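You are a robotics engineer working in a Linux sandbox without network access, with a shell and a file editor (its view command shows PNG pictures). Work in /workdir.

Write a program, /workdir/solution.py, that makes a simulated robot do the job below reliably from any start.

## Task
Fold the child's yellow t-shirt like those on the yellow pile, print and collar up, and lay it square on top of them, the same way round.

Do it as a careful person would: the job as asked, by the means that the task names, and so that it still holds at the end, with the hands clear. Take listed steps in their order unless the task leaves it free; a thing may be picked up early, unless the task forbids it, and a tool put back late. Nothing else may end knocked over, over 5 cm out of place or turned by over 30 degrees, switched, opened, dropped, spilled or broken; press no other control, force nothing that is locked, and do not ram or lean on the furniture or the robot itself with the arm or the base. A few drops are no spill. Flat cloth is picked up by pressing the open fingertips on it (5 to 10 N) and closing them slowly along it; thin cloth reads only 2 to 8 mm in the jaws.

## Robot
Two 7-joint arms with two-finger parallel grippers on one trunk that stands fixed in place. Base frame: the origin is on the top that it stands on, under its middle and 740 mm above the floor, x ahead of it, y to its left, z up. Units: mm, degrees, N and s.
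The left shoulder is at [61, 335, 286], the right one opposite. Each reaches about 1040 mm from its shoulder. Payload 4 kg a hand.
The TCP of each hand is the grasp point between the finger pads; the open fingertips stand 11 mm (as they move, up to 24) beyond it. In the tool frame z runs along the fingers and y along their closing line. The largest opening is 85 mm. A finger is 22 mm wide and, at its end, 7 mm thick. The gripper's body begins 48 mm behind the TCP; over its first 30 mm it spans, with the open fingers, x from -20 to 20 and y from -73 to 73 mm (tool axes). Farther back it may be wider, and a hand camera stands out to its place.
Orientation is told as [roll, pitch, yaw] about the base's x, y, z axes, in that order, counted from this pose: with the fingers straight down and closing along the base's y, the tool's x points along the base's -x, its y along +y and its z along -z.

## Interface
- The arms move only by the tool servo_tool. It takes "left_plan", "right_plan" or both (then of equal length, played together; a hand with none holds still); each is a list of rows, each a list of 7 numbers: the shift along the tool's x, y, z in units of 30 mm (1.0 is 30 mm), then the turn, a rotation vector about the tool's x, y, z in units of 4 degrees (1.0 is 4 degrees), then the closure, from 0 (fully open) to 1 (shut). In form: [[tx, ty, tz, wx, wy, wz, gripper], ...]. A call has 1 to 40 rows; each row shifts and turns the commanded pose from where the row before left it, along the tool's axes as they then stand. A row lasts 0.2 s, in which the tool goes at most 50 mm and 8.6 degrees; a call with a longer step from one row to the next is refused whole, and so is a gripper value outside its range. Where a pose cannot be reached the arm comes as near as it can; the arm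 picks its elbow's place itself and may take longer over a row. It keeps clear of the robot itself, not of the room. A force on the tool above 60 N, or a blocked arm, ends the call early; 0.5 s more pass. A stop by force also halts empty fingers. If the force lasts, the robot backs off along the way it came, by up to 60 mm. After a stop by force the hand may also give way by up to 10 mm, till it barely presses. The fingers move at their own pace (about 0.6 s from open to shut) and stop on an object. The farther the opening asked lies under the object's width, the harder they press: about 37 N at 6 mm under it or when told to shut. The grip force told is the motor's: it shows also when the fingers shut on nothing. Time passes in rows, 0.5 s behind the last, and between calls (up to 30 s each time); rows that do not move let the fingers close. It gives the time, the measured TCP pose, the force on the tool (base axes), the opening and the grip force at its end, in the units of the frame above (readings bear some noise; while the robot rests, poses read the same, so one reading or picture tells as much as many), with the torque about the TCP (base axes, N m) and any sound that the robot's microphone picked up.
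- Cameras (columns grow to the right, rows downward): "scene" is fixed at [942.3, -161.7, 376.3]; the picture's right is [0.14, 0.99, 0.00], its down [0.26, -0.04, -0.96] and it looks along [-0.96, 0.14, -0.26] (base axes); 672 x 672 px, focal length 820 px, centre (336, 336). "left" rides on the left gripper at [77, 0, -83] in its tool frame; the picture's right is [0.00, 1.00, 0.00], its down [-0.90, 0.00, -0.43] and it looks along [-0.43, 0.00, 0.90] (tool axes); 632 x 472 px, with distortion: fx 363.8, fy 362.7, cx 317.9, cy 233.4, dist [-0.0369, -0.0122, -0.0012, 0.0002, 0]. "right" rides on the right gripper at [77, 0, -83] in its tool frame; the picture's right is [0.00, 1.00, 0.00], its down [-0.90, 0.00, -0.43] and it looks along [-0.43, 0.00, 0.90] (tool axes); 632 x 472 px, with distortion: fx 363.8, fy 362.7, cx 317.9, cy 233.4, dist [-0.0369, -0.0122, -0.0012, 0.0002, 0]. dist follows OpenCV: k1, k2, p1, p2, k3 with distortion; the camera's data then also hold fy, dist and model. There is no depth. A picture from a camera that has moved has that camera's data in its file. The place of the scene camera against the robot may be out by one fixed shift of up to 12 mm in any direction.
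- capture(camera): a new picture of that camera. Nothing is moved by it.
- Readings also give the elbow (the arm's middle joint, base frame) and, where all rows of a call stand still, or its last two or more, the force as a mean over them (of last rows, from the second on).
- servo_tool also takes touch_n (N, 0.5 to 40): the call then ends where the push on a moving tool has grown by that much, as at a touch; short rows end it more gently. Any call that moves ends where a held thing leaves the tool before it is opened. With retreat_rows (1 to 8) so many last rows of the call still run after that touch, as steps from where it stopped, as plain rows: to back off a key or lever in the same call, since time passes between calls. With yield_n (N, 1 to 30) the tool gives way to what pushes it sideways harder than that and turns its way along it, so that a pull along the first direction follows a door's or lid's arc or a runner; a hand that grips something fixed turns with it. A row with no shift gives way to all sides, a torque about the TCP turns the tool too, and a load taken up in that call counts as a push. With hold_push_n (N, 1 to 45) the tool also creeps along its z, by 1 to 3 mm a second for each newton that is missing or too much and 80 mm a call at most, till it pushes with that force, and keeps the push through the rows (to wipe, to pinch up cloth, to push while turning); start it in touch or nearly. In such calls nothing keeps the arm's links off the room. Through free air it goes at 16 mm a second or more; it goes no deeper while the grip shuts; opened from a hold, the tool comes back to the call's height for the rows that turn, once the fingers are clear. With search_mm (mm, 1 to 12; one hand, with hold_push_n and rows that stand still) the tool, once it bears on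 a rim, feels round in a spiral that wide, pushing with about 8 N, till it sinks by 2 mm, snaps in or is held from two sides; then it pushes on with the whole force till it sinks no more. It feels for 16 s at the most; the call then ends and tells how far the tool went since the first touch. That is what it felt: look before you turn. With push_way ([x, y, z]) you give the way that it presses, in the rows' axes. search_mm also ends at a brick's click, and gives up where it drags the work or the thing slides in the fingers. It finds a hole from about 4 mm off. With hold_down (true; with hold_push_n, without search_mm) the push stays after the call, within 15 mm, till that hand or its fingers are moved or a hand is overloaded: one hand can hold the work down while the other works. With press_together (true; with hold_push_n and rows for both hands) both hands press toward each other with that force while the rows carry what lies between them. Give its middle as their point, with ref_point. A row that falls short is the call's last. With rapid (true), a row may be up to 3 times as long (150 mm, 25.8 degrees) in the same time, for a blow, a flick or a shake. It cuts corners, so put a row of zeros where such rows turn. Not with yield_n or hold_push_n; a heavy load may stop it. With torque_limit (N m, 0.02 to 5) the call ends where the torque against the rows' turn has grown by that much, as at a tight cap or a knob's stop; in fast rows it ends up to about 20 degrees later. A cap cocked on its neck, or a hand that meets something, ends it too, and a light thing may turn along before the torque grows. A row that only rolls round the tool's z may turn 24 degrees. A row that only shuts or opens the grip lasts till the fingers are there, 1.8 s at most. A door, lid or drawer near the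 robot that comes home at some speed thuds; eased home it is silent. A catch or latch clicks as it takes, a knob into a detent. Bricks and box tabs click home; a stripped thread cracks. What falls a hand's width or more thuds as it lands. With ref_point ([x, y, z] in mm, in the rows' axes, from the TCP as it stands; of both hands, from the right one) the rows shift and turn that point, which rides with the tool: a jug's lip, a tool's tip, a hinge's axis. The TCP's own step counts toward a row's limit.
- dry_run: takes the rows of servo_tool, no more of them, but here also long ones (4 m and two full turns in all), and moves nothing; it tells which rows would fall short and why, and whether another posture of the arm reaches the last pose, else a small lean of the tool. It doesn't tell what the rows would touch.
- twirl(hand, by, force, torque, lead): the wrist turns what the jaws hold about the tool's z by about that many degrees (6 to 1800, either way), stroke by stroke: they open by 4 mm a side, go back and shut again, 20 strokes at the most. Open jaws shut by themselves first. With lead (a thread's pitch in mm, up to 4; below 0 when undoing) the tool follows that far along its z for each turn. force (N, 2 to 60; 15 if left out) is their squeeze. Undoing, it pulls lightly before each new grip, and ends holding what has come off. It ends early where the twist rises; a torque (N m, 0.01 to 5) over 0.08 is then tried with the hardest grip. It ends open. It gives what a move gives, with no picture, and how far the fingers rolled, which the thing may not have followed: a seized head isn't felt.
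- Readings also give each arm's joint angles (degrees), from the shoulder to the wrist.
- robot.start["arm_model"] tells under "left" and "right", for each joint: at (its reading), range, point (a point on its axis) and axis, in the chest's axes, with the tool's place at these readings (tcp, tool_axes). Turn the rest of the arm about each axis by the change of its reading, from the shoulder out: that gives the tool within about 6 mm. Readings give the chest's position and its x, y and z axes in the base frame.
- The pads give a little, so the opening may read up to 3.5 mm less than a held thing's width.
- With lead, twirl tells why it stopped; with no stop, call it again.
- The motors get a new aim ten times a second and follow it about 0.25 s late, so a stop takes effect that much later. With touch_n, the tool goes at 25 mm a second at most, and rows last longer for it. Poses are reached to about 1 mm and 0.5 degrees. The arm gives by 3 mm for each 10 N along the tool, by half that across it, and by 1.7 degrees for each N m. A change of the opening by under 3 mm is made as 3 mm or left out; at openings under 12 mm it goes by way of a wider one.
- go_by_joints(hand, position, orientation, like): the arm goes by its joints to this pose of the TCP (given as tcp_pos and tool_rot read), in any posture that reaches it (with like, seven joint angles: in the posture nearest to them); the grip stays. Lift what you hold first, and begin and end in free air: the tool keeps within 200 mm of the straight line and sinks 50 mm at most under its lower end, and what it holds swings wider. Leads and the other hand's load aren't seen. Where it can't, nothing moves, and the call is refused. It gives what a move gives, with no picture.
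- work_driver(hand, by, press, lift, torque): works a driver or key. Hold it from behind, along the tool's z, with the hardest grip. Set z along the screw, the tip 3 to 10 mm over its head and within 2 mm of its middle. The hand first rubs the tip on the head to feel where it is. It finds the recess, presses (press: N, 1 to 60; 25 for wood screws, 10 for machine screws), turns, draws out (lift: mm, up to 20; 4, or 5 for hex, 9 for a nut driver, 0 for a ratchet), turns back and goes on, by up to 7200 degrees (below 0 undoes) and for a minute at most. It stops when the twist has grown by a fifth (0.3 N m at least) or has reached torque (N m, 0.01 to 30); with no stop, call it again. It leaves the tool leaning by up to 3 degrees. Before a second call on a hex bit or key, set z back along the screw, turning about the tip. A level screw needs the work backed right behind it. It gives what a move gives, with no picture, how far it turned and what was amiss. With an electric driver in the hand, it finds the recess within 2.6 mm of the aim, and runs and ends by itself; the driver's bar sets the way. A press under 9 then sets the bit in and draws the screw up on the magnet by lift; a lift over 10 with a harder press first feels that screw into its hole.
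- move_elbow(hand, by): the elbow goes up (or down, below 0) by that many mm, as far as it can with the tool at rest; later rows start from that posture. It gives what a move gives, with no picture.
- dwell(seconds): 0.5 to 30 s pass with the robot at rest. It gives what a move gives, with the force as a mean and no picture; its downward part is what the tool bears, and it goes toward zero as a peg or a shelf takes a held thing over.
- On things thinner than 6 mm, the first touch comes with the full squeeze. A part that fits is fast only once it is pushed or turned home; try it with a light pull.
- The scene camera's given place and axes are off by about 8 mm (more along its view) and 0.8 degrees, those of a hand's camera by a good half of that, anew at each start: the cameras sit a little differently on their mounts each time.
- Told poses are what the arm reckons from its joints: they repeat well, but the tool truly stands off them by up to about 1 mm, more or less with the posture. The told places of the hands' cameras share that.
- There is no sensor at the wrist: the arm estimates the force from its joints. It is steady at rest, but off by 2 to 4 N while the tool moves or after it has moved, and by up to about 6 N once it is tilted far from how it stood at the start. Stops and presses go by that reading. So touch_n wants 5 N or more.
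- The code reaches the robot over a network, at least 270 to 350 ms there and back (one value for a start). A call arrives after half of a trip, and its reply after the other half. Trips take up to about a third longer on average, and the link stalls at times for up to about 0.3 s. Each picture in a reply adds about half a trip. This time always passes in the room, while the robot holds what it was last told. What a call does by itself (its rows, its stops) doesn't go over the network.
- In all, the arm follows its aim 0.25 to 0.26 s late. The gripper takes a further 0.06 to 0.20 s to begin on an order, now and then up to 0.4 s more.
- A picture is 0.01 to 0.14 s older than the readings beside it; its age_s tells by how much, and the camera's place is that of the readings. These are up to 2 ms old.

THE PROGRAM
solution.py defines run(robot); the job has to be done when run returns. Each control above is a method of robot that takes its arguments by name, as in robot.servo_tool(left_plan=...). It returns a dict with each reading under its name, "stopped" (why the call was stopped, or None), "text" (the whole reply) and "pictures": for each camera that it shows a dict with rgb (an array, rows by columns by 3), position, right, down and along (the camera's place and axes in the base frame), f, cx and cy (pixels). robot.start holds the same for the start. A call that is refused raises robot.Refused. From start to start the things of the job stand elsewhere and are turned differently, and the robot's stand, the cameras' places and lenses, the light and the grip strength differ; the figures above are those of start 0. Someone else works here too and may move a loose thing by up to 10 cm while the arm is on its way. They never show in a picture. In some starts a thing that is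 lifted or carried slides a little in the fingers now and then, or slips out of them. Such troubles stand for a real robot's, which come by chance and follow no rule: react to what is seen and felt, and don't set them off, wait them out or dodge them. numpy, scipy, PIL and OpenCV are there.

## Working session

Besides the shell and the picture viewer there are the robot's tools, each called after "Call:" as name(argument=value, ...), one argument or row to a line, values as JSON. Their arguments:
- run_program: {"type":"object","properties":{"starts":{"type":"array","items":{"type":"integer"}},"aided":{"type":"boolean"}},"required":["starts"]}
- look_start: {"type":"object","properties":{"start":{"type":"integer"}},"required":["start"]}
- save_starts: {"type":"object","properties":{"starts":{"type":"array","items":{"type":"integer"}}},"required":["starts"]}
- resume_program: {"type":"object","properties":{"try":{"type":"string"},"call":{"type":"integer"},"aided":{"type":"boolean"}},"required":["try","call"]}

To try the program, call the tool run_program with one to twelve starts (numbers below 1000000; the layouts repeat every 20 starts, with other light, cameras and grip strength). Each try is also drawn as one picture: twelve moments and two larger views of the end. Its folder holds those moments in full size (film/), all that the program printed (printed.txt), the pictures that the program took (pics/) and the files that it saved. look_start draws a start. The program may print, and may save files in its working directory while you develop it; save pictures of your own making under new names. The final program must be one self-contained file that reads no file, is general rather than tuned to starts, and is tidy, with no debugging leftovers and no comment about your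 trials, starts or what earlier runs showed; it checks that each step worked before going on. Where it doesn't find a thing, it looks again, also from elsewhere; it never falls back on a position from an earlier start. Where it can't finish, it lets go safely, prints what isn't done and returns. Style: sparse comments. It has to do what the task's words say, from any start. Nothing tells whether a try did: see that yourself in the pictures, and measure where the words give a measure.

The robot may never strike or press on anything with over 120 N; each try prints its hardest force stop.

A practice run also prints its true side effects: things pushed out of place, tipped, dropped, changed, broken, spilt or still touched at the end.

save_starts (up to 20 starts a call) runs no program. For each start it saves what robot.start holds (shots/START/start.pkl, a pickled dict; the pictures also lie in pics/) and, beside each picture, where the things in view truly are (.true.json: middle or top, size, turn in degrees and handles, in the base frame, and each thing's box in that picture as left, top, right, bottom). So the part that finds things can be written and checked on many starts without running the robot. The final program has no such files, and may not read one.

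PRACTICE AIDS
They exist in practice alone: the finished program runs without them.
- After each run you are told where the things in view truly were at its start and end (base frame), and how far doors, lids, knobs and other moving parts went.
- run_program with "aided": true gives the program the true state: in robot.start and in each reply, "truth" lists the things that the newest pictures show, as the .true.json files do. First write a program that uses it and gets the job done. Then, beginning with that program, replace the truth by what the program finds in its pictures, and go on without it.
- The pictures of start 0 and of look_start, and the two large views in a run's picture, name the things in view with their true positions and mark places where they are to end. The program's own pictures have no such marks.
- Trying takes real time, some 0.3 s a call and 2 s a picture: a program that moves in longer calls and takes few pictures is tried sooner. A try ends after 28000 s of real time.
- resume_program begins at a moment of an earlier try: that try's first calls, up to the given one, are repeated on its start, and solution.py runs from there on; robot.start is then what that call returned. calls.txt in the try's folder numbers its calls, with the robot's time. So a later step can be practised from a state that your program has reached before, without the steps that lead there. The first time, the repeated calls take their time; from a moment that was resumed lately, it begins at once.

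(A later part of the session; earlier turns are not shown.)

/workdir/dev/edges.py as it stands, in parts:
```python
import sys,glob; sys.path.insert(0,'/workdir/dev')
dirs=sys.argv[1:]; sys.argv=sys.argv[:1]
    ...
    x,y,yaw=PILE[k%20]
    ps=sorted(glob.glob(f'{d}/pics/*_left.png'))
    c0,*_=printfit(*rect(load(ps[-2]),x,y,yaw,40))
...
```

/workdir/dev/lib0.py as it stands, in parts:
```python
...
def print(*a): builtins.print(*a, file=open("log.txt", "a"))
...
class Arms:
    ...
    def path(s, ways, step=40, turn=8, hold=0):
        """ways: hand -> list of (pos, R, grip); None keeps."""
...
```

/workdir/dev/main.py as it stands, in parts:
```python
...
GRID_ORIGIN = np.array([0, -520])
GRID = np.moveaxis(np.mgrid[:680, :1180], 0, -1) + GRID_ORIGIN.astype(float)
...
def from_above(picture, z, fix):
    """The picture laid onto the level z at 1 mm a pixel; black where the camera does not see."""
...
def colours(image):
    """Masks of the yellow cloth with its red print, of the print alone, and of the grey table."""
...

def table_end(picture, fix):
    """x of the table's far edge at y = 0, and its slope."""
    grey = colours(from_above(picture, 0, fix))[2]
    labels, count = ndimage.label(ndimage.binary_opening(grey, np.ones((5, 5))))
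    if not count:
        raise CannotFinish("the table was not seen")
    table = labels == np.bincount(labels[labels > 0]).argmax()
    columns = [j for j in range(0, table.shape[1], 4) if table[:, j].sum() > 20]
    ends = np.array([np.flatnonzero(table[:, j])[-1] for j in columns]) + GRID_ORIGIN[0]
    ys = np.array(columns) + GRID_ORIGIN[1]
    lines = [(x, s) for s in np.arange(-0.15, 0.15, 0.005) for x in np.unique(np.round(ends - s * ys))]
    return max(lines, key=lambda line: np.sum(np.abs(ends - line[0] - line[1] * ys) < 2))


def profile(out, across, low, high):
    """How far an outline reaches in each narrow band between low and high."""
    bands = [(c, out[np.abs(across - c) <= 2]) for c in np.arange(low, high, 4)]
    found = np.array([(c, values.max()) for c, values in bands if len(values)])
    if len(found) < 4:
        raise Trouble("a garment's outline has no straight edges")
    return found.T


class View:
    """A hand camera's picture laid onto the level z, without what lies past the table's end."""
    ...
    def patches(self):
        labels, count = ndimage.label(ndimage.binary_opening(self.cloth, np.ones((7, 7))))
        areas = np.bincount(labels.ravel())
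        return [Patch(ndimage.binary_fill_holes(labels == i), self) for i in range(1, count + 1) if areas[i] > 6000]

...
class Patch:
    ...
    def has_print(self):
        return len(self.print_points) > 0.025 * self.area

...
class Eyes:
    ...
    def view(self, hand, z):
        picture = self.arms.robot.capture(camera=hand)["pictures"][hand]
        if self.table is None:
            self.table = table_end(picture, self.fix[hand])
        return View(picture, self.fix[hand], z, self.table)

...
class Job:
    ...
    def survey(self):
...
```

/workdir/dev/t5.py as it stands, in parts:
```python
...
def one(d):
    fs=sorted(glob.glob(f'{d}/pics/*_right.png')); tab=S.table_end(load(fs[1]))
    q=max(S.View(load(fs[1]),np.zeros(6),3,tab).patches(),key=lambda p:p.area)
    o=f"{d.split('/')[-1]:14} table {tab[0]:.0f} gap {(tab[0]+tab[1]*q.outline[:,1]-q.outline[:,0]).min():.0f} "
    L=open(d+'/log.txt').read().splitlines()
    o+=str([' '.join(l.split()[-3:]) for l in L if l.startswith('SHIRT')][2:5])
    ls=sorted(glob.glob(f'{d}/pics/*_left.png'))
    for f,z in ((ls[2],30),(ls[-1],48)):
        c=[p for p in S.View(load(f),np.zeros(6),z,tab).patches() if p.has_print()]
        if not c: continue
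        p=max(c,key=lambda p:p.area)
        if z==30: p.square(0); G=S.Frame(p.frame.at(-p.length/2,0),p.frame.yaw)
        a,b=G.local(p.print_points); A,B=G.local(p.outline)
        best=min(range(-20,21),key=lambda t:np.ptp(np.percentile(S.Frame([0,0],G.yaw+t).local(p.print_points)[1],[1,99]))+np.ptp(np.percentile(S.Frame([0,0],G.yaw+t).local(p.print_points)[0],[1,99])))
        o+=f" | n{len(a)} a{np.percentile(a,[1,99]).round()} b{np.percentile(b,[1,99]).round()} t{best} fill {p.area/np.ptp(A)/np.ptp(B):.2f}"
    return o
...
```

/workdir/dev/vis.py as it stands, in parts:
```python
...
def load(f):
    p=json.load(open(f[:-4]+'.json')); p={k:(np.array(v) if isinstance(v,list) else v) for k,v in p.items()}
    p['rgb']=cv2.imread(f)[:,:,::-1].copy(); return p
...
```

Call:
run_program(
  starts=[0,1,2],
  aided=true,
)

```text
start 0: the program ran to its end; ended at 214 s after 55 calls; force stops 0; side effects: none; picture: runs/018_start0/film.png
truly, at the start (base frame, mm): yellow t-shirt middle [255.0, -40.0, 2.0], its own corners (two of the hem, then the upper outer ends) [[460.0, 111.0, 2.0], [460.0, -191.0, 3.0], [154.0, -270.0, 3.0], [154.0, 190.0, 3.0]], the middle of its top edge [75.0, -40.0, 2.0], 100% lying open; folded yellow t-shirt middle [367.0, 256.0, 30.0], turned 89.0 degrees; folded yellow t-shirt middle [372.0, 250.0, 10.0], turned 86.0 degrees
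truly, at the end (base frame, mm): yellow t-shirt middle [255.0, -40.0, 2.0], its own corners (two of the hem, then the upper outer ends) [[460.0, 111.0, 2.0], [460.0, -191.0, 3.0], [154.0, -270.0, 3.0], [154.0, 190.0, 3.0]], the middle of its top edge [75.0, -40.0, 2.0], 100% lying open; folded yellow t-shirt middle [367.0, 256.0, 30.0], turned 89.0 degrees; folded yellow t-shirt middle [372.0, 250.0, 10.0], turned 86.0 degrees

start 1: the program ran to its end; ended at 198 s after 54 calls; force stops 0; side effects: none; picture: runs/018_start1/film.png
truly, at the start (base frame, mm): yellow t-shirt middle [315.0, -4.0, 2.0], its own corners (two of the hem, then the upper outer ends) [[518.0, 150.0, 2.0], [523.0, -151.0, 3.0], [218.0, -236.0, 3.0], [210.0, 224.0, 3.0]], the middle of its top edge [135.0, -7.0, 2.0], 100% lying open; folded yellow t-shirt middle [305.0, 425.0, 30.0], turned 76.0 degrees; folded yellow t-shirt middle [310.0, 418.0, 10.0], turned 73.0 degrees
truly, at the end (base frame, mm): yellow t-shirt middle [315.0, -4.0, 2.0], its own corners (two of the hem, then the upper outer ends) [[518.0, 150.0, 2.0], [523.0, -151.0, 3.0], [218.0, -236.0, 3.0], [210.0, 224.0, 3.0]], the middle of its top edge [135.0, -7.0, 2.0], 100% lying open; folded yellow t-shirt middle [305.0, 425.0, 30.0], turned 76.0 degrees; folded yellow t-shirt middle [310.0, 418.0, 10.0], turned 73.0 degrees

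start 2: the program ran to its end; ended at 187 s after 57 calls; force stops 0; side effects: none; picture: runs/018_start2/film.png
truly, at the start (base frame, mm): yellow t-shirt middle [255.0, 10.0, 2.0], its own corners (two of the hem, then the upper outer ends) [[460.0, 161.0, 2.0], [460.0, -141.0, 3.0], [154.0, -220.0, 3.0], [154.0, 240.0, 3.0]], the middle of its top edge [75.0, 10.0, 2.0], 100% lying open; folded yellow t-shirt middle [357.0, 339.0, 30.0], turned 88.0 degrees; folded yellow t-shirt middle [363.0, 333.0, 10.0], turned 85.0 degrees
truly, at the end (base frame, mm): yellow t-shirt middle [255.0, 10.0, 2.0], its own corners (two of the hem, then the upper outer ends) [[460.0, 161.0, 2.0], [460.0, -141.0, 3.0], [154.0, -220.0, 3.0], [154.0, 240.0, 3.0]], the middle of its top edge [75.0, 10.0, 2.0], 100% lying open; folded yellow t-shirt middle [357.0, 339.0, 30.0], turned 88.0 degrees; folded yellow t-shirt middle [363.0, 333.0, 10.0], turned 85.0 degrees
```

```bash
cd /workdir && cp dev/main_v3.py solution.py && cat runs/018_*/log.txt | cut -c1-480
```

```text
(270, 215, -25) drag 45 [] | every row is in reach
(270, 215, 0) drag 25 [] | every row is in reach
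(270, 215, 20) drag 15 [] | every row is in reach
(270, 330, -25) drag 15 [] | every row is in reach
(270, 330, 0) drag 45 [] | every row is in reach
(270, 330, 20) drag 15 [] | every row is in reach
(270, 440, -25) drag 15 [] | every row is in reach
(270, 440, 0) drag 25 [] | every row is in reach
(270, 440, 20) drag 45 [] | every row is in reach
(345, 215, -25) drag 45 [] | every row is in reach
(345, 215, 0) drag 45 [] | every row is in reach
(345, 215, 20) drag 45 [] | every row is in reach
(345, 330, -25) drag 45 [] | every row is in reach
(345, 330, 0) drag 45 [] | every row is in reach
(345, 330, 20) drag 45 [] | every row is in reach
(345, 440, -25) drag 45 [] | every row is in reach
(345, 440, 0) drag 45 [] | every row is in reach
(345, 440, 20) drag 45 [] | every row is in reach
(435, 215, -25) drag 45 [] | every row is in reach
(435, 215, 0) drag 45 [] | every row is in reach
(435, 215, 20) drag 45 [] | every row is in reach
(435, 330, -25) drag 45 [] | every row is in reach
(435, 330, 0) drag 45 [] | every row is in reach
(435, 330, 20) drag 45 [] | every row is in reach
(435, 440, -25) drag 45 [] | every row is in reach
(435, 440, 0) drag 45 [] | every row is in reach
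(435, 440, 20) drag 45 [] | every row is in reach
```

```bash
cd /workdir && cp dev/main.py solution.py && diff dev/main_v3.py solution.py; cp dev/main.py dev/main_v4.py
```

```text
733c733
<         collar = -self.packet_length / 2 - 13
---
>         collar = -self.packet_length / 2 - 9
```

Call:
run_program(
  starts=[41001,52003,63005,74007,85010,96013,107015,118018,129004,130006,141011,152014],
  aided=false,
)

```text
start 41001: the program ran to its end; ended at 210 s after 86 calls; force stops 0; side effects: none; picture: runs/019_start41001/film.png
truly, at the start (base frame, mm): yellow t-shirt middle [315.0, -4.0, 2.0], its own corners (two of the hem, then the upper outer ends) [[518.0, 150.0, 2.0], [523.0, -151.0, 3.0], [218.0, -236.0, 3.0], [210.0, 224.0, 3.0]], the middle of its top edge [135.0, -7.0, 2.0], 100% lying open; folded yellow t-shirt middle [305.0, 425.0, 30.0], turned 76.0 degrees; folded yellow t-shirt middle [310.0, 418.0, 10.0], turned 73.0 degrees
truly, at the end (base frame, mm): yellow t-shirt middle [316.0, 426.0, 53.0], its own corners (two of the hem, then the upper outer ends) [[229.0, 407.0, 45.0], [252.0, 487.0, 49.0], [263.0, 397.0, 65.0], [284.0, 479.0, 53.0]], the middle of its top edge [217.0, 456.0, 42.0], 29% lying open; folded yellow t-shirt middle [306.0, 425.0, 30.0], turned 76.0 degrees; folded yellow t-shirt middle [310.0, 418.0, 10.0], turned 73.0 degrees; indigo packet middle [315.0, -460.0, 11.0], turned 98.0 degrees; brown mailer right inner wall middle [388.0, -573.0, 2.0], turned to 0.0 degrees (shut 90.0, open 0.0); brown mailer right wall top middle [388.0, -608.0, 2.0], turned to 0.0 degrees (shut 90.0, open 0.0); brown mailer right outer wall middle [388.0, -644.0, 2.0], turned to -0.0 degrees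 (shut 90.0, open 0.0); brown mailer right front ear middle [476.0, -655.0, 2.0], turned to -0.0 degrees (shut 90.0, open 0.0); brown mailer right back ear middle [300.0, -655.0, 2.0], turned to 0.0 degrees (shut 90.0, open 0.0)
truly, parts that move: brown mailer right inner wall turns from 90 (shut) to 0 (open) degrees: 0 at the start, 0 to 0 on the way, 0 at the end; brown mailer right wall top turns from 90 (shut) to 0 (open) degrees: 0 at the start, 0 to 0 on the way, 0 at the end; brown mailer right outer wall turns from 90 (shut) to 0 (open) degrees: -0 at the start, -0 to -0 on the way, -0 at the end; brown mailer right front ear turns from 90 (shut) to 0 (open) degrees: -0 at the start, -0 to -0 on the way, -0 at the end; brown mailer right back ear turns from 90 (shut) to 0 (open) degrees: 0 at the start, 0 to 0 on the way, 0 at the end
The shirt lies folded on the pile.

start 52003: the program ran to its end; ended at 201 s after 83 calls; force stops 0; side effects: none; picture: runs/019_start52003/film.png
truly, at the start (base frame, mm): yellow t-shirt middle [255.0, 10.0, 2.0], its own corners (two of the hem, then the upper outer ends) [[460.0, 161.0, 2.0], [460.0, -141.0, 3.0], [154.0, -220.0, 3.0], [154.0, 240.0, 3.0]], the middle of its top edge [75.0, 10.0, 2.0], 100% lying open; folded yellow t-shirt middle [289.0, 359.0, 10.0], turned 100.0 degrees; indigo packet middle [265.0, -510.0, 11.0], turned 98.0 degrees
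truly, at the end (base frame, mm): yellow t-shirt middle [291.0, 370.0, 52.0], its own corners (two of the hem, then the upper outer ends) [[222.0, 321.0, 48.0], [202.0, 411.0, 45.0], [245.0, 328.0, 56.0], [240.0, 397.0, 48.0]], the middle of its top edge [189.0, 349.0, 42.0], 30% lying open; indigo packet middle [265.0, -510.0, 11.0], turned 98.0 degrees; brown mailer right inner wall middle [338.0, -623.0, 2.0], turned to 0.0 degrees (shut 90.0, open 0.0); brown mailer right wall top middle [338.0, -658.0, 2.0], turned to 0.0 degrees (shut 90.0, open 0.0); brown mailer right front ear middle [426.0, -705.0, 2.0], turned to -0.0 degrees (shut 90.0, open 0.0); brown mailer right outer wall middle [338.0, -694.0, 2.0], turned to -0.0 degrees (shut 90.0, open 0.0)
truly, parts that move: brown mailer right inner wall turns from 90 (shut) to 0 (open) degrees: 0 at the start, 0 to 0 on the way, 0 at the end; brown mailer right wall top turns from 90 (shut) to 0 (open) degrees: 0 at the start, 0 to 0 on the way, 0 at the end; brown mailer right outer wall turns from 90 (shut) to 0 (open) degrees: -0 at the start, -0 to -0 on the way, -0 at the end; brown mailer right front ear turns from 90 (shut) to 0 (open) degrees: -0 at the start, -0 to -0 on the way, -0 at the end
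The shirt lies folded on the pile.

start 63005: the program ran to its end; ended at 201 s after 83 calls; force stops 0; side effects: none; picture: runs/019_start63005/film.png
truly, at the start (base frame, mm): yellow t-shirt middle [255.0, 10.0, 2.0], its own corners (two of the hem, then the upper outer ends) [[460.0, 161.0, 2.0], [460.0, -141.0, 3.0], [154.0, -220.0, 3.0], [154.0, 240.0, 3.0]], the middle of its top edge [75.0, 10.0, 2.0], 100% lying open; folded yellow t-shirt middle [283.0, 353.0, 30.0], turned 100.0 degrees; folded yellow t-shirt middle [290.0, 349.0, 10.0], turned 97.0 degrees
truly, at the end (base frame, mm): yellow t-shirt middle [293.0, 354.0, 52.0], its own corners (two of the hem, then the upper outer ends) [[223.0, 304.0, 45.0], [216.0, 373.0, 46.0], [246.0, 321.0, 57.0], [243.0, 392.0, 54.0]], the middle of its top edge [187.0, 331.0, 42.0], 30% lying open; folded yellow t-shirt middle [283.0, 353.0, 30.0], turned 100.0 degrees; folded yellow t-shirt middle [290.0, 349.0, 10.0], turned 97.0 degrees; indigo packet middle [265.0, -510.0, 11.0], turned 98.0 degrees; brown mailer right inner wall middle [338.0, -623.0, 2.0], turned to 0.0 degrees (shut 90.0, open 0.0); brown mailer right wall top middle [338.0, -658.0, 2.0], turned to 0.0 degrees (shut 90.0, open 0.0); brown mailer right front ear middle [426.0, -705.0, 2.0], turned to -0.0 degrees (shut 90.0, open 0.0); brown mailer right outer wall middle [338.0, -694.0, 2.0], turned to -0.0 degrees (shut 90.0, open 0.0)
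truly, parts that move: brown mailer right inner wall turns from 90 (shut) to 0 (open) degrees: 0 at the start, 0 to 0 on the way, 0 at the end; brown mailer right wall top turns from 90 (shut) to 0 (open) degrees: 0 at the start, 0 to 0 on the way, 0 at the end; brown mailer right front ear turns from 90 (shut) to 0 (open) degrees: -0 at the start, -0 to -0 on the way, -0 at the end; brown mailer right outer wall turns from 90 (shut) to 0 (open) degrees: -0 at the start, -0 to -0 on the way, -0 at the end
The shirt lies folded on the pile.

start 74007: the program ran to its end; ended at 230 s after 94 calls; force stops 0; side effects: none; picture: runs/019_start74007/film.png
truly, at the start (base frame, mm): yellow t-shirt middle [340.0, 2.0, 2.0], its own corners (two of the hem, then the upper outer ends) [[546.0, 151.0, 2.0], [544.0, -150.0, 3.0], [237.0, -227.0, 3.0], [241.0, 233.0, 3.0]], the middle of its top edge [160.0, 4.0, 2.0], 100% lying open; folded yellow t-shirt middle [416.0, 368.0, 30.0], turned 99.0 degrees; folded yellow t-shirt middle [423.0, 364.0, 10.0], turned 97.0 degrees
truly, at the end (base frame, mm): yellow t-shirt middle [429.0, 368.0, 51.0], its own corners (two of the hem, then the upper outer ends) [[356.0, 318.0, 48.0], [346.0, 397.0, 47.0], [385.0, 325.0, 56.0], [375.0, 403.0, 53.0]], the middle of its top edge [326.0, 350.0, 42.0], 30% lying open; folded yellow t-shirt middle [417.0, 368.0, 30.0], turned 99.0 degrees; folded yellow t-shirt middle [423.0, 364.0, 10.0], turned 97.0 degrees; indigo packet middle [315.0, -460.0, 11.0], turned 98.0 degrees; brown mailer right inner wall middle [388.0, -573.0, 2.0], turned to 0.0 degrees (shut 90.0, open 0.0); brown mailer right wall top middle [388.0, -608.0, 2.0], turned to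 0.0 degrees (shut 90.0, open 0.0); brown mailer right outer wall middle [388.0, -644.0, 2.0], turned to -0.0 degrees (shut 90.0, open 0.0); brown mailer right front ear middle [476.0, -655.0, 2.0], turned to -0.0 degrees (shut 90.0, open 0.0); brown mailer right back ear middle [300.0, -655.0, 2.0], turned to 0.0 degrees (shut 90.0, open 0.0)
truly, parts that move: brown mailer right inner wall turns from 90 (shut) to 0 (open) degrees: 0 at the start, 0 to 0 on the way, 0 at the end; brown mailer right wall top turns from 90 (shut) to 0 (open) degrees: 0 at the start, 0 to 0 on the way, 0 at the end; brown mailer right outer wall turns from 90 (shut) to 0 (open) degrees: -0 at the start, -0 to -0 on the way, -0 at the end; brown mailer right front ear turns from 90 (shut) to 0 (open) degrees: -0 at the start, -0 to -0 on the way, -0 at the end; brown mailer right back ear turns from 90 (shut) to 0 (open) degrees: 0 at the start, 0 to 0 on the way, 0 at the end
The shirt lies folded on the pile.

start 85010: the program ran to its end; ended at 217 s after 86 calls; force stops 0; side effects: none; picture: runs/019_start85010/film.png
truly, at the start (base frame, mm): yellow t-shirt middle [255.0, 60.0, 2.0], its own corners (two of the hem, then the upper outer ends) [[460.0, 211.0, 2.0], [460.0, -91.0, 3.0], [154.0, -170.0, 3.0], [154.0, 290.0, 3.0]], the middle of its top edge [75.0, 60.0, 2.0], 100% lying open; folded yellow t-shirt middle [304.0, 421.0, 30.0], turned 74.0 degrees; folded yellow t-shirt middle [308.0, 414.0, 10.0], turned 71.0 degrees
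truly, at the end (base frame, mm): yellow t-shirt middle [317.0, 423.0, 53.0], its own corners (two of the hem, then the upper outer ends) [[230.0, 414.0, 46.0], [263.0, 469.0, 55.0], [255.0, 421.0, 54.0], [295.0, 473.0, 63.0]], the middle of its top edge [216.0, 460.0, 42.0], 31% lying open; folded yellow t-shirt middle [305.0, 421.0, 30.0], turned 74.0 degrees; folded yellow t-shirt middle [309.0, 414.0, 10.0], turned 71.0 degrees; indigo packet middle [265.0, -460.0, 11.0], turned 98.0 degrees; brown mailer right inner wall middle [338.0, -573.0, 2.0], turned to 0.0 degrees (shut 90.0, open 0.0); brown mailer right wall top middle [338.0, -608.0, 2.0], turned to 0.0 degrees (shut 90.0, open 0.0); brown mailer right front ear middle [426.0, -655.0, 2.0], turned to -0.0 degrees (shut 90.0, open 0.0); brown mailer right outer wall middle [338.0, -644.0, 2.0], turned to -0.0 degrees (shut 90.0, open 0.0); brown mailer right back ear middle [250.0, -655.0, 2.0], turned to 0.0 degrees (shut 90.0, open 0.0)
truly, parts that move: brown mailer right inner wall turns from 90 (shut) to 0 (open) degrees: 0 at the start, 0 to 0 on the way, 0 at the end; brown mailer right wall top turns from 90 (shut) to 0 (open) degrees: 0 at the start, 0 to 0 on the way, 0 at the end; brown mailer right front ear turns from 90 (shut) to 0 (open) degrees: -0 at the start, -0 to -0 on the way, -0 at the end; brown mailer right outer wall turns from 90 (shut) to 0 (open) degrees: -0 at the start, -0 to -0 on the way, -0 at the end; brown mailer right back ear turns from 90 (shut) to 0 (open) degrees: 0 at the start, 0 to 0 on the way, 0 at the end
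The shirt lies folded on the pile.

start 96013: the program ran to its end; ended at 214 s after 83 calls; force stops 0; side effects: none; picture: runs/019_start96013/film.png
truly, at the start (base frame, mm): yellow t-shirt middle [305.0, 10.0, 2.0], its own corners (two of the hem, then the upper outer ends) [[510.0, 161.0, 2.0], [510.0, -141.0, 3.0], [204.0, -220.0, 3.0], [204.0, 240.0, 3.0]], the middle of its top edge [125.0, 10.0, 2.0], 100% lying open; folded yellow t-shirt middle [395.0, 359.0, 30.0], turned 73.0 degrees; folded yellow t-shirt middle [399.0, 352.0, 10.0], turned 71.0 degrees
truly, at the end (base frame, mm): yellow t-shirt middle [408.0, 359.0, 52.0], its own corners (two of the hem, then the upper outer ends) [[316.0, 349.0, 51.0], [340.0, 420.0, 51.0], [371.0, 329.0, 57.0], [384.0, 413.0, 50.0]], the middle of its top edge [316.0, 400.0, 43.0], 30% lying open; folded yellow t-shirt middle [396.0, 359.0, 30.0], turned 73.0 degrees; folded yellow t-shirt middle [400.0, 351.0, 10.0], turned 70.0 degrees; indigo packet middle [315.0, -510.0, 11.0], turned 98.0 degrees; brown mailer right inner wall middle [388.0, -623.0, 2.0], turned to 0.0 degrees (shut 90.0, open 0.0); brown mailer right wall top middle [388.0, -658.0, 2.0], turned to 0.0 degrees (shut 90.0, open 0.0); brown mailer right outer wall middle [388.0, -694.0, 2.0], turned to -0.0 degrees (shut 90.0, open 0.0); brown mailer right front ear middle [476.0, -705.0, 2.0], turned to -0.0 degrees (shut 90.0, open 0.0); brown mailer right back ear middle [300.0, -705.0, 2.0], turned to 0.0 degrees (shut 90.0, open 0.0)
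truly, parts that move: brown mailer right inner wall turns from 90 (shut) to 0 (open) degrees: 0 at the start, 0 to 0 on the way, 0 at the end; brown mailer right wall top turns from 90 (shut) to 0 (open) degrees: 0 at the start, 0 to 0 on the way, 0 at the end; brown mailer right outer wall turns from 90 (shut) to 0 (open) degrees: -0 at the start, -0 to -0 on the way, -0 at the end; brown mailer right front ear turns from 90 (shut) to 0 (open) degrees: -0 at the start, -0 to -0 on the way, -0 at the end; brown mailer right back ear turns from 90 (shut) to 0 (open) degrees: 0 at the start, 0 to 0 on the way, 0 at the end
The shirt lies folded on the pile.

start 107015: the program ran to its end; ended at 202 s after 83 calls; force stops 0; side effects: none; picture: runs/019_start107015/film.png
truly, at the start (base frame, mm): yellow t-shirt middle [255.0, 10.0, 2.0], its own corners (two of the hem, then the upper outer ends) [[460.0, 161.0, 2.0], [460.0, -141.0, 3.0], [154.0, -220.0, 3.0], [154.0, 240.0, 3.0]], the middle of its top edge [75.0, 10.0, 2.0], 100% lying open; folded yellow t-shirt middle [363.0, 282.0, 30.0], turned 100.0 degrees; folded yellow t-shirt middle [370.0, 277.0, 10.0], turned 98.0 degrees
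truly, at the end (base frame, mm): yellow t-shirt middle [366.0, 289.0, 52.0], its own corners (two of the hem, then the upper outer ends) [[286.0, 242.0, 49.0], [285.0, 309.0, 51.0], [322.0, 259.0, 63.0], [320.0, 314.0, 51.0]], the middle of its top edge [266.0, 284.0, 42.0], 29% lying open; folded yellow t-shirt middle [363.0, 282.0, 30.0], turned 100.0 degrees; folded yellow t-shirt middle [370.0, 277.0, 10.0], turned 98.0 degrees; indigo packet middle [265.0, -510.0, 11.0], turned 98.0 degrees; brown mailer right inner wall middle [338.0, -623.0, 2.0], turned to 0.0 degrees (shut 90.0, open 0.0); brown mailer right wall top middle [338.0, -658.0, 2.0], turned to 0.0 degrees (shut 90.0, open 0.0); brown mailer right front ear middle [426.0, -705.0, 2.0], turned to -0.0 degrees (shut 90.0, open 0.0); brown mailer right outer wall middle [338.0, -694.0, 2.0], turned to -0.0 degrees (shut 90.0, open 0.0)
truly, parts that move: brown mailer right inner wall turns from 90 (shut) to 0 (open) degrees: 0 at the start, 0 to 0 on the way, 0 at the end; brown mailer right wall top turns from 90 (shut) to 0 (open) degrees: 0 at the start, 0 to 0 on the way, 0 at the end; brown mailer right front ear turns from 90 (shut) to 0 (open) degrees: -0 at the start, -0 to -0 on the way, -0 at the end; brown mailer right outer wall turns from 90 (shut) to 0 (open) degrees: -0 at the start, -0 to -0 on the way, -0 at the end
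The shirt lies folded on the pile.

start 118018: the program ran to its end; ended at 46 s after 24 calls; force stops 0; side effects: none; picture: runs/019_start118018/film.png
truly, at the start (base frame, mm): yellow t-shirt middle [305.0, -90.0, 2.0], its own corners (two of the hem, then the upper outer ends) [[510.0, 61.0, 2.0], [510.0, -241.0, 3.0], [204.0, -320.0, 3.0], [204.0, 140.0, 3.0]], the middle of its top edge [125.0, -90.0, 2.0], 100% lying open; folded yellow t-shirt middle [417.0, 229.0, 30.0], turned 97.0 degrees; folded yellow t-shirt middle [423.0, 225.0, 10.0], turned 94.0 degrees; indigo packet middle [315.0, -610.0, 11.0], turned 98.0 degrees
truly, at the end (base frame, mm): yellow t-shirt middle [305.0, -90.0, 2.0], its own corners (two of the hem, then the upper outer ends) [[510.0, 61.0, 2.0], [510.0, -241.0, 3.0], [204.0, -320.0, 3.0], [204.0, 140.0, 3.0]], the middle of its top edge [125.0, -90.0, 2.0], 100% lying open; folded yellow t-shirt middle [417.0, 229.0, 30.0], turned 97.0 degrees; folded yellow t-shirt middle [423.0, 225.0, 10.0], turned 94.0 degrees; indigo packet middle [315.0, -610.0, 11.0], turned 98.0 degrees; brown mailer right inner wall middle [388.0, -723.0, 2.0], turned to 0.0 degrees (shut 90.0, open 0.0)
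truly, parts that move: brown mailer right inner wall turns from 90 (shut) to 0 (open) degrees: 0 at the start, 0 to 0 on the way, 0 at the end
Not done: the shirt is not folded square on the pile (the pile was not found).

start 129004: the program ran to its end; ended at 204 s after 83 calls; force stops 0; side effects: none; picture: runs/019_start129004/film.png
truly, at the start (base frame, mm): yellow t-shirt middle [255.0, 10.0, 2.0], its own corners (two of the hem, then the upper outer ends) [[460.0, 161.0, 2.0], [460.0, -141.0, 3.0], [154.0, -220.0, 3.0], [154.0, 240.0, 3.0]], the middle of its top edge [75.0, 10.0, 2.0], 100% lying open; folded yellow t-shirt middle [361.0, 334.0, 30.0], turned 98.0 degrees; folded yellow t-shirt middle [368.0, 329.0, 10.0], turned 96.0 degrees
truly, at the end (base frame, mm): yellow t-shirt middle [379.0, 337.0, 52.0], its own corners (two of the hem, then the upper outer ends) [[292.0, 280.0, 48.0], [294.0, 354.0, 51.0], [358.0, 294.0, 54.0], [332.0, 374.0, 51.0]], the middle of its top edge [280.0, 322.0, 47.0], 28% lying open; folded yellow t-shirt middle [368.0, 335.0, 30.0], turned 98.0 degrees; folded yellow t-shirt middle [369.0, 329.0, 10.0], turned 96.0 degrees; indigo packet middle [265.0, -510.0, 11.0], turned 98.0 degrees; brown mailer right inner wall middle [338.0, -623.0, 2.0], turned to 0.0 degrees (shut 90.0, open 0.0); brown mailer right wall top middle [338.0, -658.0, 2.0], turned to 0.0 degrees (shut 90.0, open 0.0); brown mailer right front ear middle [426.0, -705.0, 2.0], turned to -0.0 degrees (shut 90.0, open 0.0); brown mailer right outer wall middle [338.0, -694.0, 2.0], turned to -0.0 degrees (shut 90.0, open 0.0)
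truly, parts that move: brown mailer right inner wall turns from 90 (shut) to 0 (open) degrees: 0 at the start, 0 to 0 on the way, 0 at the end; brown mailer right wall top turns from 90 (shut) to 0 (open) degrees: 0 at the start, 0 to 0 on the way, 0 at the end; brown mailer right front ear turns from 90 (shut) to 0 (open) degrees: -0 at the start, -0 to -0 on the way, -0 at the end; brown mailer right outer wall turns from 90 (shut) to 0 (open) degrees: -0 at the start, -0 to -0 on the way, -0 at the end
The shirt lies folded on the pile.

start 130006: the program ran to its end; ended at 208 s after 85 calls; force stops 0; side effects: none; picture: runs/019_start130006/film.png
truly, at the start (base frame, mm): yellow t-shirt middle [319.0, -50.0, 2.0], its own corners (two of the hem, then the upper outer ends) [[534.0, 87.0, 2.0], [513.0, -214.0, 3.0], [203.0, -272.0, 3.0], [234.0, 187.0, 3.0]], the middle of its top edge [140.0, -37.0, 2.0], 100% lying open; folded yellow t-shirt middle [394.0, 356.0, 30.0], turned 68.0 degrees; folded yellow t-shirt middle [398.0, 349.0, 10.0], turned 66.0 degrees
truly, at the end (base frame, mm): yellow t-shirt middle [413.0, 351.0, 52.0], its own corners (two of the hem, then the upper outer ends) [[331.0, 366.0, 48.0], [356.0, 413.0, 48.0], [361.0, 320.0, 59.0], [385.0, 401.0, 53.0]], the middle of its top edge [318.0, 391.0, 42.0], 29% lying open; folded yellow t-shirt middle [394.0, 356.0, 30.0], turned 68.0 degrees; indigo packet middle [315.0, -510.0, 11.0], turned 98.0 degrees; brown mailer right inner wall middle [388.0, -623.0, 2.0], turned to 0.0 degrees (shut 90.0, open 0.0); brown mailer right wall top middle [388.0, -658.0, 2.0], turned to 0.0 degrees (shut 90.0, open 0.0); brown mailer right outer wall middle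 [388.0, -694.0, 2.0], turned to -0.0 degrees (shut 90.0, open 0.0); brown mailer right front ear middle [476.0, -705.0, 2.0], turned to -0.0 degrees (shut 90.0, open 0.0); brown mailer right back ear middle [300.0, -705.0, 2.0], turned to 0.0 degrees (shut 90.0, open 0.0)
truly, parts that move: brown mailer right inner wall turns from 90 (shut) to 0 (open) degrees: 0 at the start, 0 to 0 on the way, 0 at the end; brown mailer right wall top turns from 90 (shut) to 0 (open) degrees: 0 at the start, 0 to 0 on the way, 0 at the end; brown mailer right outer wall turns from 90 (shut) to 0 (open) degrees: -0 at the start, -0 to -0 on the way, -0 at the end; brown mailer right front ear turns from 90 (shut) to 0 (open) degrees: -0 at the start, -0 to -0 on the way, -0 at the end; brown mailer right back ear turns from 90 (shut) to 0 (open) degrees: 0 at the start, 0 to 0 on the way, 0 at the end
The shirt lies folded on the pile.

start 141011: the program ran to its end; ended at 224 s after 85 calls; force stops 0; side effects: none; picture: runs/019_start141011/film.png
truly, at the start (base frame, mm): yellow t-shirt middle [255.0, 110.0, 2.0], its own corners (two of the hem, then the upper outer ends) [[460.0, 261.0, 2.0], [460.0, -41.0, 3.0], [154.0, -120.0, 3.0], [154.0, 340.0, 3.0]], the middle of its top edge [75.0, 110.0, 2.0], 100% lying open; folded yellow t-shirt middle [351.0, 400.0, 30.0], turned 93.0 degrees; folded yellow t-shirt middle [357.0, 394.0, 10.0], turned 90.0 degrees
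truly, at the end (base frame, mm): yellow t-shirt middle [372.0, 401.0, 52.0], its own corners (two of the hem, then the upper outer ends) [[291.0, 376.0, 51.0], [291.0, 425.0, 50.0], [333.0, 354.0, 55.0], [338.0, 454.0, 50.0]], the middle of its top edge [270.0, 392.0, 42.0], 28% lying open; folded yellow t-shirt middle [351.0, 400.0, 30.0], turned 93.0 degrees; folded yellow t-shirt middle [357.0, 394.0, 10.0], turned 90.0 degrees; indigo packet middle [265.0, -410.0, 11.0], turned 98.0 degrees; brown mailer right inner wall middle [338.0, -523.0, 2.0], turned to 0.0 degrees (shut 90.0, open 0.0); brown mailer right wall top middle [338.0, -558.0, 2.0], turned to 0.0 degrees (shut 90.0, open 0.0); brown mailer right front ear middle [426.0, -605.0, 2.0], turned to -0.0 degrees (shut 90.0, open 0.0); brown mailer right outer wall middle [338.0, -594.0, 2.0], turned to -0.0 degrees (shut 90.0, open 0.0); brown mailer right back ear middle [250.0, -605.0, 2.0], turned to 0.0 degrees (shut 90.0, open 0.0); brown mailer front wall middle [427.0, -720.0, 2.0], turned to 0.0 degrees (shut 90.0, open 0.0); brown mailer middle [338.0, -720.0, 2.0], turned 90.0 degrees
truly, parts that move: brown mailer right inner wall turns from 90 (shut) to 0 (open) degrees: 0 at the start, 0 to 0 on the way, 0 at the end; brown mailer right wall top turns from 90 (shut) to 0 (open) degrees: 0 at the start, 0 to 0 on the way, 0 at the end; brown mailer right front ear turns from 90 (shut) to 0 (open) degrees: -0 at the start, -0 to -0 on the way, -0 at the end; brown mailer right outer wall turns from 90 (shut) to 0 (open) degrees: -0 at the start, -0 to -0 on the way, -0 at the end; brown mailer right back ear turns from 90 (shut) to 0 (open) degrees: 0 at the start, 0 to 0 on the way, 0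 at the end; brown mailer front wall turns from 90 (shut) to 0 (open) degrees: 0 at the start, 0 to 0 on the way, 0 at the end
The shirt lies folded on the pile.

start 152014: the program ran to its end; ended at 201 s after 85 calls; force stops 0; side effects: none; picture: runs/019_start152014/film.png
truly, at the start (base frame, mm): yellow t-shirt middle [305.0, 10.0, 2.0], its own corners (two of the hem, then the upper outer ends) [[510.0, 161.0, 2.0], [510.0, -141.0, 3.0], [204.0, -220.0, 3.0], [204.0, 240.0, 3.0]], the middle of its top edge [125.0, 10.0, 2.0], 100% lying open; folded yellow t-shirt middle [410.0, 355.0, 30.0], turned 104.0 degrees; folded yellow t-shirt middle [417.0, 351.0, 10.0], turned 101.0 degrees
truly, at the end (base frame, mm): yellow t-shirt middle [427.0, 358.0, 51.0], its own corners (two of the hem, then the upper outer ends) [[357.0, 306.0, 47.0], [339.0, 370.0, 48.0], [394.0, 316.0, 56.0], [376.0, 384.0, 51.0]], the middle of its top edge [324.0, 338.0, 42.0], 30% lying open; folded yellow t-shirt middle [410.0, 355.0, 30.0], turned 104.0 degrees; folded yellow t-shirt middle [417.0, 350.0, 10.0], turned 101.0 degrees; indigo packet middle [315.0, -510.0, 11.0], turned 98.0 degrees; brown mailer right inner wall middle [388.0, -623.0, 2.0], turned to 0.0 degrees (shut 90.0, open 0.0); brown mailer right wall top middle [388.0, -658.0, 2.0], turned to 0.0 degrees (shut 90.0, open 0.0); brown mailer right outer wall middle [388.0, -694.0, 2.0], turned to -0.0 degrees (shut 90.0, open 0.0); brown mailer right front ear middle [476.0, -705.0, 2.0], turned to -0.0 degrees (shut 90.0, open 0.0); brown mailer right back ear middle [300.0, -705.0, 2.0], turned to 0.0 degrees (shut 90.0, open 0.0)
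truly, parts that move: brown mailer right inner wall turns from 90 (shut) to 0 (open) degrees: 0 at the start, 0 to 0 on the way, 0 at the end; brown mailer right outer wall turns from 90 (shut) to 0 (open) degrees: -0 at the start, -0 to -0 on the way, -0 at the end; brown mailer right front ear turns from 90 (shut) to 0 (open) degrees: -0 at the start, -0 to -0 on the way, -0 at the end; brown mailer right wall top turns from 90 (shut) to 0 (open) degrees: 0 at the start, 0 to 0 on the way, 0 at the end; brown mailer right back ear turns from 90 (shut) to 0 (open) degrees: 0 at the start, 0 to 0 on the way, 0 at the end
The shirt lies folded on the pile.
```

```bash
cd /workdir && ls runs/019_start118018/pics | grep png | tr '\n' ' ' && cat > dev/dbg.py <<'EOF'
import sys,glob; sys.path.insert(0,'/workdir/dev')
from vis import *
import main as M
d=sys.argv[1]
r=sorted(glob.glob(d+'/pics/*_right.png'))[1]
table=M.table_end(load(r),M.NO_FIX); print(table)
ims=[]
for f in sorted(glob.glob(d+'/pics/*_left.png'))[2:6]:
    p=load(f); v=M.View(p,M.NO_FIX,30,table)
    print(f[-12:],[(int(q.area),q.middle.round(),len(q.print_points),q.has_print()) for q in v.patches()])
    im=v.image.copy(); o=im.copy(); o[v.cloth]=(255,255,0); o[v.printed]=(255,0,0)
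    ims.append(np.vstack([im[100:680,420:1100],o[100:680,420:1100]]))
cv2.imwrite('v/b.jpg',cv2.resize(np.hstack(ims),None,fx=.6,fy=.6,interpolation=cv2.INTER_AREA)[:,:,::-1])
EOF
python dev/dbg.py runs/019_start118018
```

```text
000_left.png 000_right.png 000_scene.png 005_right.png 008_right.png 010_right.png 013_right.png 017_left.png 019_left.png 022_left.png 024_left.png 027_left.png 029_left.png (np.float64(538.0), np.float64(-0.004999999999999866))
019_left.png [(55384, array([362.,  -9.]), 0, np.False_), (28456, array([416., 230.]), 2240, np.True_)]
022_left.png [(81970, array([343., -46.]), 0, np.False_), (30051, array([420., 224.]), 2866, np.True_)]
024_left.png [(18141, array([212., 579.]), 0, np.False_), (24528, array([386.,  36.]), 0, np.False_), (28658, array([416., 230.]), 2112, np.True_), (11342, array([417., 563.]), 1854, np.True_)]
027_left.png [(62902, array([326., -10.]), 0, np.False_), (23905, array([404., 236.]), 1344, np.True_)]
```

View /workdir/v/b.jpg

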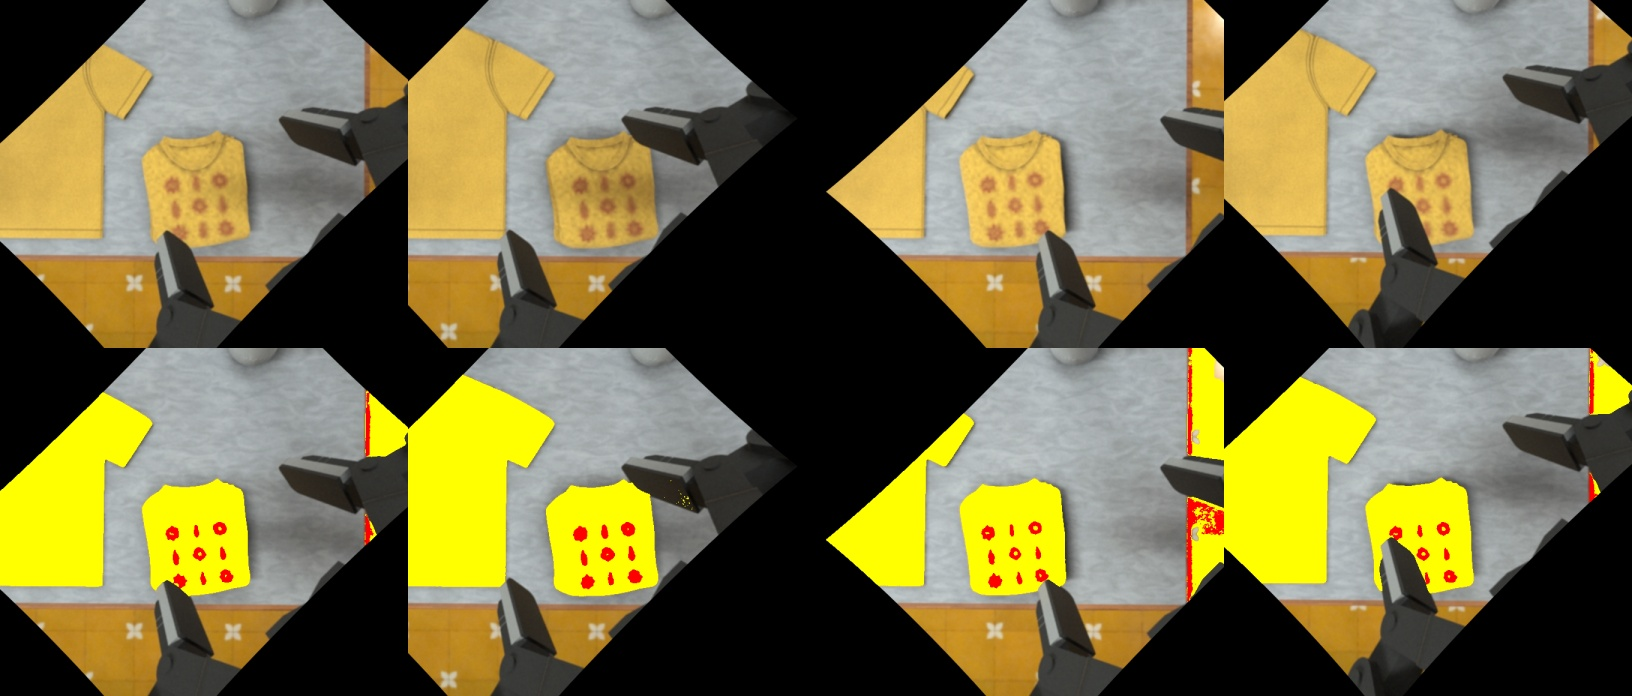

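```bash
cd /workdir && cat > dev/replay.py <<'EOF'
import sys,glob; sys.path.insert(0,'/workdir/dev')
from vis import *
import main as M
class FakeArms:
    def __init__(s,d):
        s.files=[f for f in sorted(glob.glob(d+'/pics/*.png')) if not f.split('/')[-1].startswith('000')]; s.robot=s
    def capture(s,camera):
        f=s.files.pop(0); assert camera in f,(camera,f); s.last=f
        return {"pictures":{camera:load(f)}}
    def rest(s,*a): pass
    def move(s,*a,**k): pass
def job(d):
    j=M.Job.__new__(M.Job); j.arms=FakeArms(d); j.eyes=M.Eyes(j.arms); j.spot=np.array([340.,0]); return j
if __name__=='__main__':
    j=job(sys.argv[1])
    old=M.Eyes.view
    def view(s,h,z):
        v=old(s,h,z); print(s.arms.last[-13:],np.round(s.table,3),[(int(q.area),q.middle.round().tolist(),len(q.print_points)) for q in v.patches()]); return v
    M.Eyes.view=view
    try: j.survey()
    except Exception as e: print(repr(e))
    print(j.eyes.fix)
EOF
python dev/replay.py runs/019_start118018
```

```text
005_right.png [ 5.38e+02 -5.00e-03] [(117378, [304.0, -87.0], 0), (27910, [409.0, 244.0], 2075)]
008_right.png [ 5.38e+02 -5.00e-03] [(123972, [312.0, -95.0], 0), (32257, [420.0, 226.0], 2281)]
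010_right.png [ 5.38e+02 -5.00e-03] [(79745, [367.0, -98.0], 0)]
013_right.png [ 5.38e+02 -5.00e-03] [(119697, [308.0, -87.0], 0)]
/017_left.png [ 3.47e+02 -9.00e-02] [(55329, [260.0, -44.0], 0)]
/019_left.png [ 3.47e+02 -9.00e-02] [(23832, [276.0, 33.0], 0)]
/022_left.png [ 3.47e+02 -9.00e-02] [(44942, [267.0, -24.0], 0)]
/024_left.png [ 3.47e+02 -9.00e-02] [(18401, [204.0, 584.0], 0), (6501, [287.0, 87.0], 0)]
/027_left.png [ 3.47e+02 -9.00e-02] [(37554, [267.0, -2.0], 0)]
/029_left.png [ 3.47e+02 -9.00e-02] [(15304, [283.0, 56.0], 0)]
CannotFinish('the pile was not found')
{'left': array([-1.25399560e+00,  1.76962365e+00, -9.26063052e+00, -4.59006209e-03,
        4.90573544e-01, -4.78038315e-01]), 'right': array([  2.344545  ,   1.31232813, -11.97259853,   0.11134014,
         0.26313164,  -0.16086146])}
```

```bash
cd /workdir && cat > /tmp/t.py <<'EOF'
import sys,glob; sys.path.insert(0,'/workdir/dev')
from vis import *
import main as M
from scipy import ndimage
d='runs/019_start118018/pics/'
ims=[]
for f,fix in (('005_right.png',M.NO_FIX),('008_right.png',np.array([2.34,1.31,-11.97,.11,.26,-.16]))):
    p=load(d+f); im=M.from_above(p,0,fix); grey=M.colours(im)[2]
    labels,count=ndimage.label(ndimage.binary_opening(grey,np.ones((5,5))))
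    table=labels==np.bincount(labels[labels>0]).argmax()
    o=im.copy(); o[grey]=(0,120,255); o[table]=(0,255,0)
    ims.append(np.vstack([im,o])); print(M.table_end(p,fix))
cv2.imwrite('v/b.jpg',cv2.resize(np.hstack(ims),None,fx=.6,fy=.6,interpolation=cv2.INTER_AREA)[:,:,::-1])
EOF
python /tmp/t.py
```

```text
(np.float64(538.0), np.float64(-0.004999999999999866))
(np.float64(347.0), np.float64(-0.08999999999999994))
```

View /workdir/v/b.jpg

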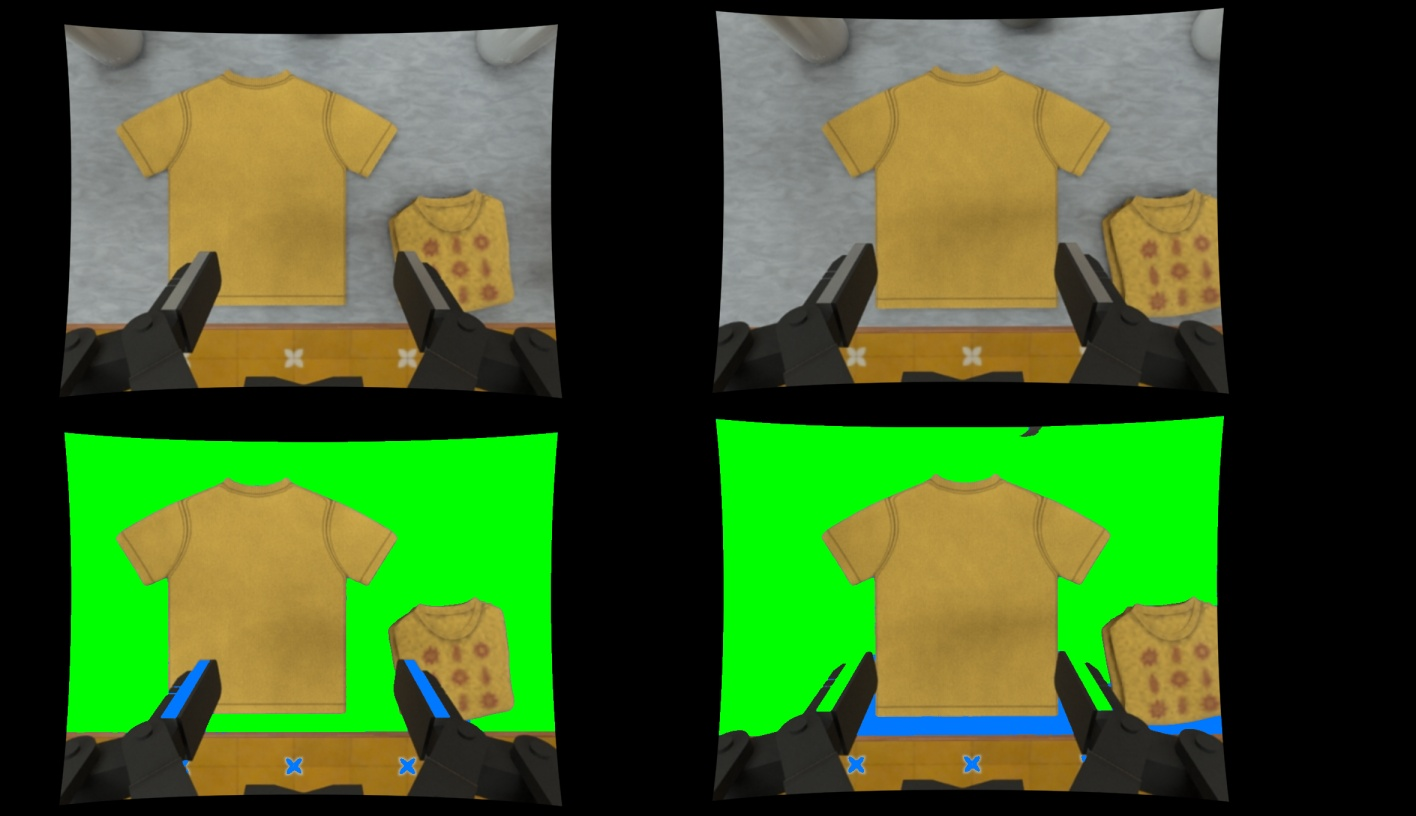

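```bash
cd /workdir && python - <<'EOF'
s=open('dev/main.py').read()
old=s[s.index('def table_end(picture, fix):'):s.index('def profile(')]
new='''def table_end(pictures, fix):
    """x of the table's far edge at y = 0, and its slope: the last long line where the grey top ends."""
    points = []
    for picture in pictures:
        warm, _, grey = colours(from_above(picture, 0, fix))
        grey = ndimage.binary_opening(grey, np.ones((13, 13)))
        points.append(GRID[:-7][grey[:-7] & ~grey[1:-6] & warm[7:]])
    x, y = np.concatenate(points).T
    slopes, places = np.arange(-0.15, 0.15, 0.005), np.arange(len(GRID) + 1) + GRID_ORIGIN[0]
    votes = np.array([np.convolve(np.histogram(x - s * y, places - 0.5)[0], [1, 2, 2, 2, 1], "same") for s in slopes])
    if votes.max() < 100:
        return None
    last = np.flatnonzero(votes.max(0) > 0.5 * votes.max())[-1]
    votes[:, :max(0, last - 25)] = 0
    slope, place = np.unravel_index(votes.argmax(), votes.shape)
    return places[place], slopes[slope]


'''
open('dev/main.py','w').write(s.replace(old,new))
EOF
cat > /tmp/t.py <<'EOF'
import sys,glob,json,collections; sys.path.insert(0,'/workdir/dev')
from vis import *
import main as M, main_v4 as O
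from multiprocessing import Pool
def one(d):
    fs=[f for f in sorted(glob.glob(d+'/pics/*.png')) if not f.split('/')[-1].startswith('000')]
    rs=[]
    for f in fs:
        if 'right' not in f: break
        rs.append(f)
    if not 3<=len(rs)<=5: return None
    ps=[load(f) for f in rs]
    return d,[M.table_end([p],M.NO_FIX) for p in ps],M.table_end(ps[-3:],M.NO_FIX),[O.table_end(p,M.NO_FIX) for p in ps[:-2]]
if __name__=='__main__':
    ds=[d for d in sorted(glob.glob('runs/0*')) if int(d[5:8])>=8]
    with Pool(4) as P: R=[r for r in P.map(one,ds) if r]
    print(len(R))
    by=collections.defaultdict(list)
    for d,single,pool,old in R: by[int(d.split('start')[1].split('_')[0])%20].append(pool)
    for k in sorted(by): print(k,np.min(by[k],0).round(3),np.max(by[k],0).round(3),len(by[k]))
    for d,single,pool,old in R:
        bad=[(i,s) for i,s in enumerate(single) if s is None or abs(s[0]-pool[0])>12 or abs(s[1]-pool[1])>0.03]
        ob=[(i,s) for i,s in enumerate(old) if abs(s[0]-pool[0])>12]
        if bad or ob: print(d,len(single),pool,'new',bad,'old',ob)
EOF
nproc; time python /tmp/t.py 2>&1 | sed 's/np.float64//g; s/np.int64//g' | cut -c1-200 | tail -50
```

```text
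2
multiprocessing.pool.RemoteTraceback: 
"""
Traceback (most recent call last):
  File "/tmp/t.py", line 13, in one
    return d,[M.table_end([p],M.NO_FIX) for p in ps],M.table_end(ps[-3:],M.NO_FIX),[O.table_end(p,M.NO_FIX) for p in ps[:-2]]
                                                                                    ~~~~~~~~~~~^^^^^^^^^^^^
  File "/workdir/dev/main_v4.py", line 325, in table_end
    return max(lines, key=lambda line: np.sum(np.abs(ends - line[0] - line[1] * ys) < 2))
ValueError: max() iterable argument is empty
"""

The above exception was the direct cause of the following exception:

Traceback (most recent call last):
  File "/tmp/t.py", line 16, in <module>
    with Pool(4) as P: R=[r for r in P.map(one,ds) if r]
                                     ~~~~~^^^^^^^^
ValueError: max() iterable argument is empty
real	1m16.779s
user	2m21.762s
sys	0m8.506s
```

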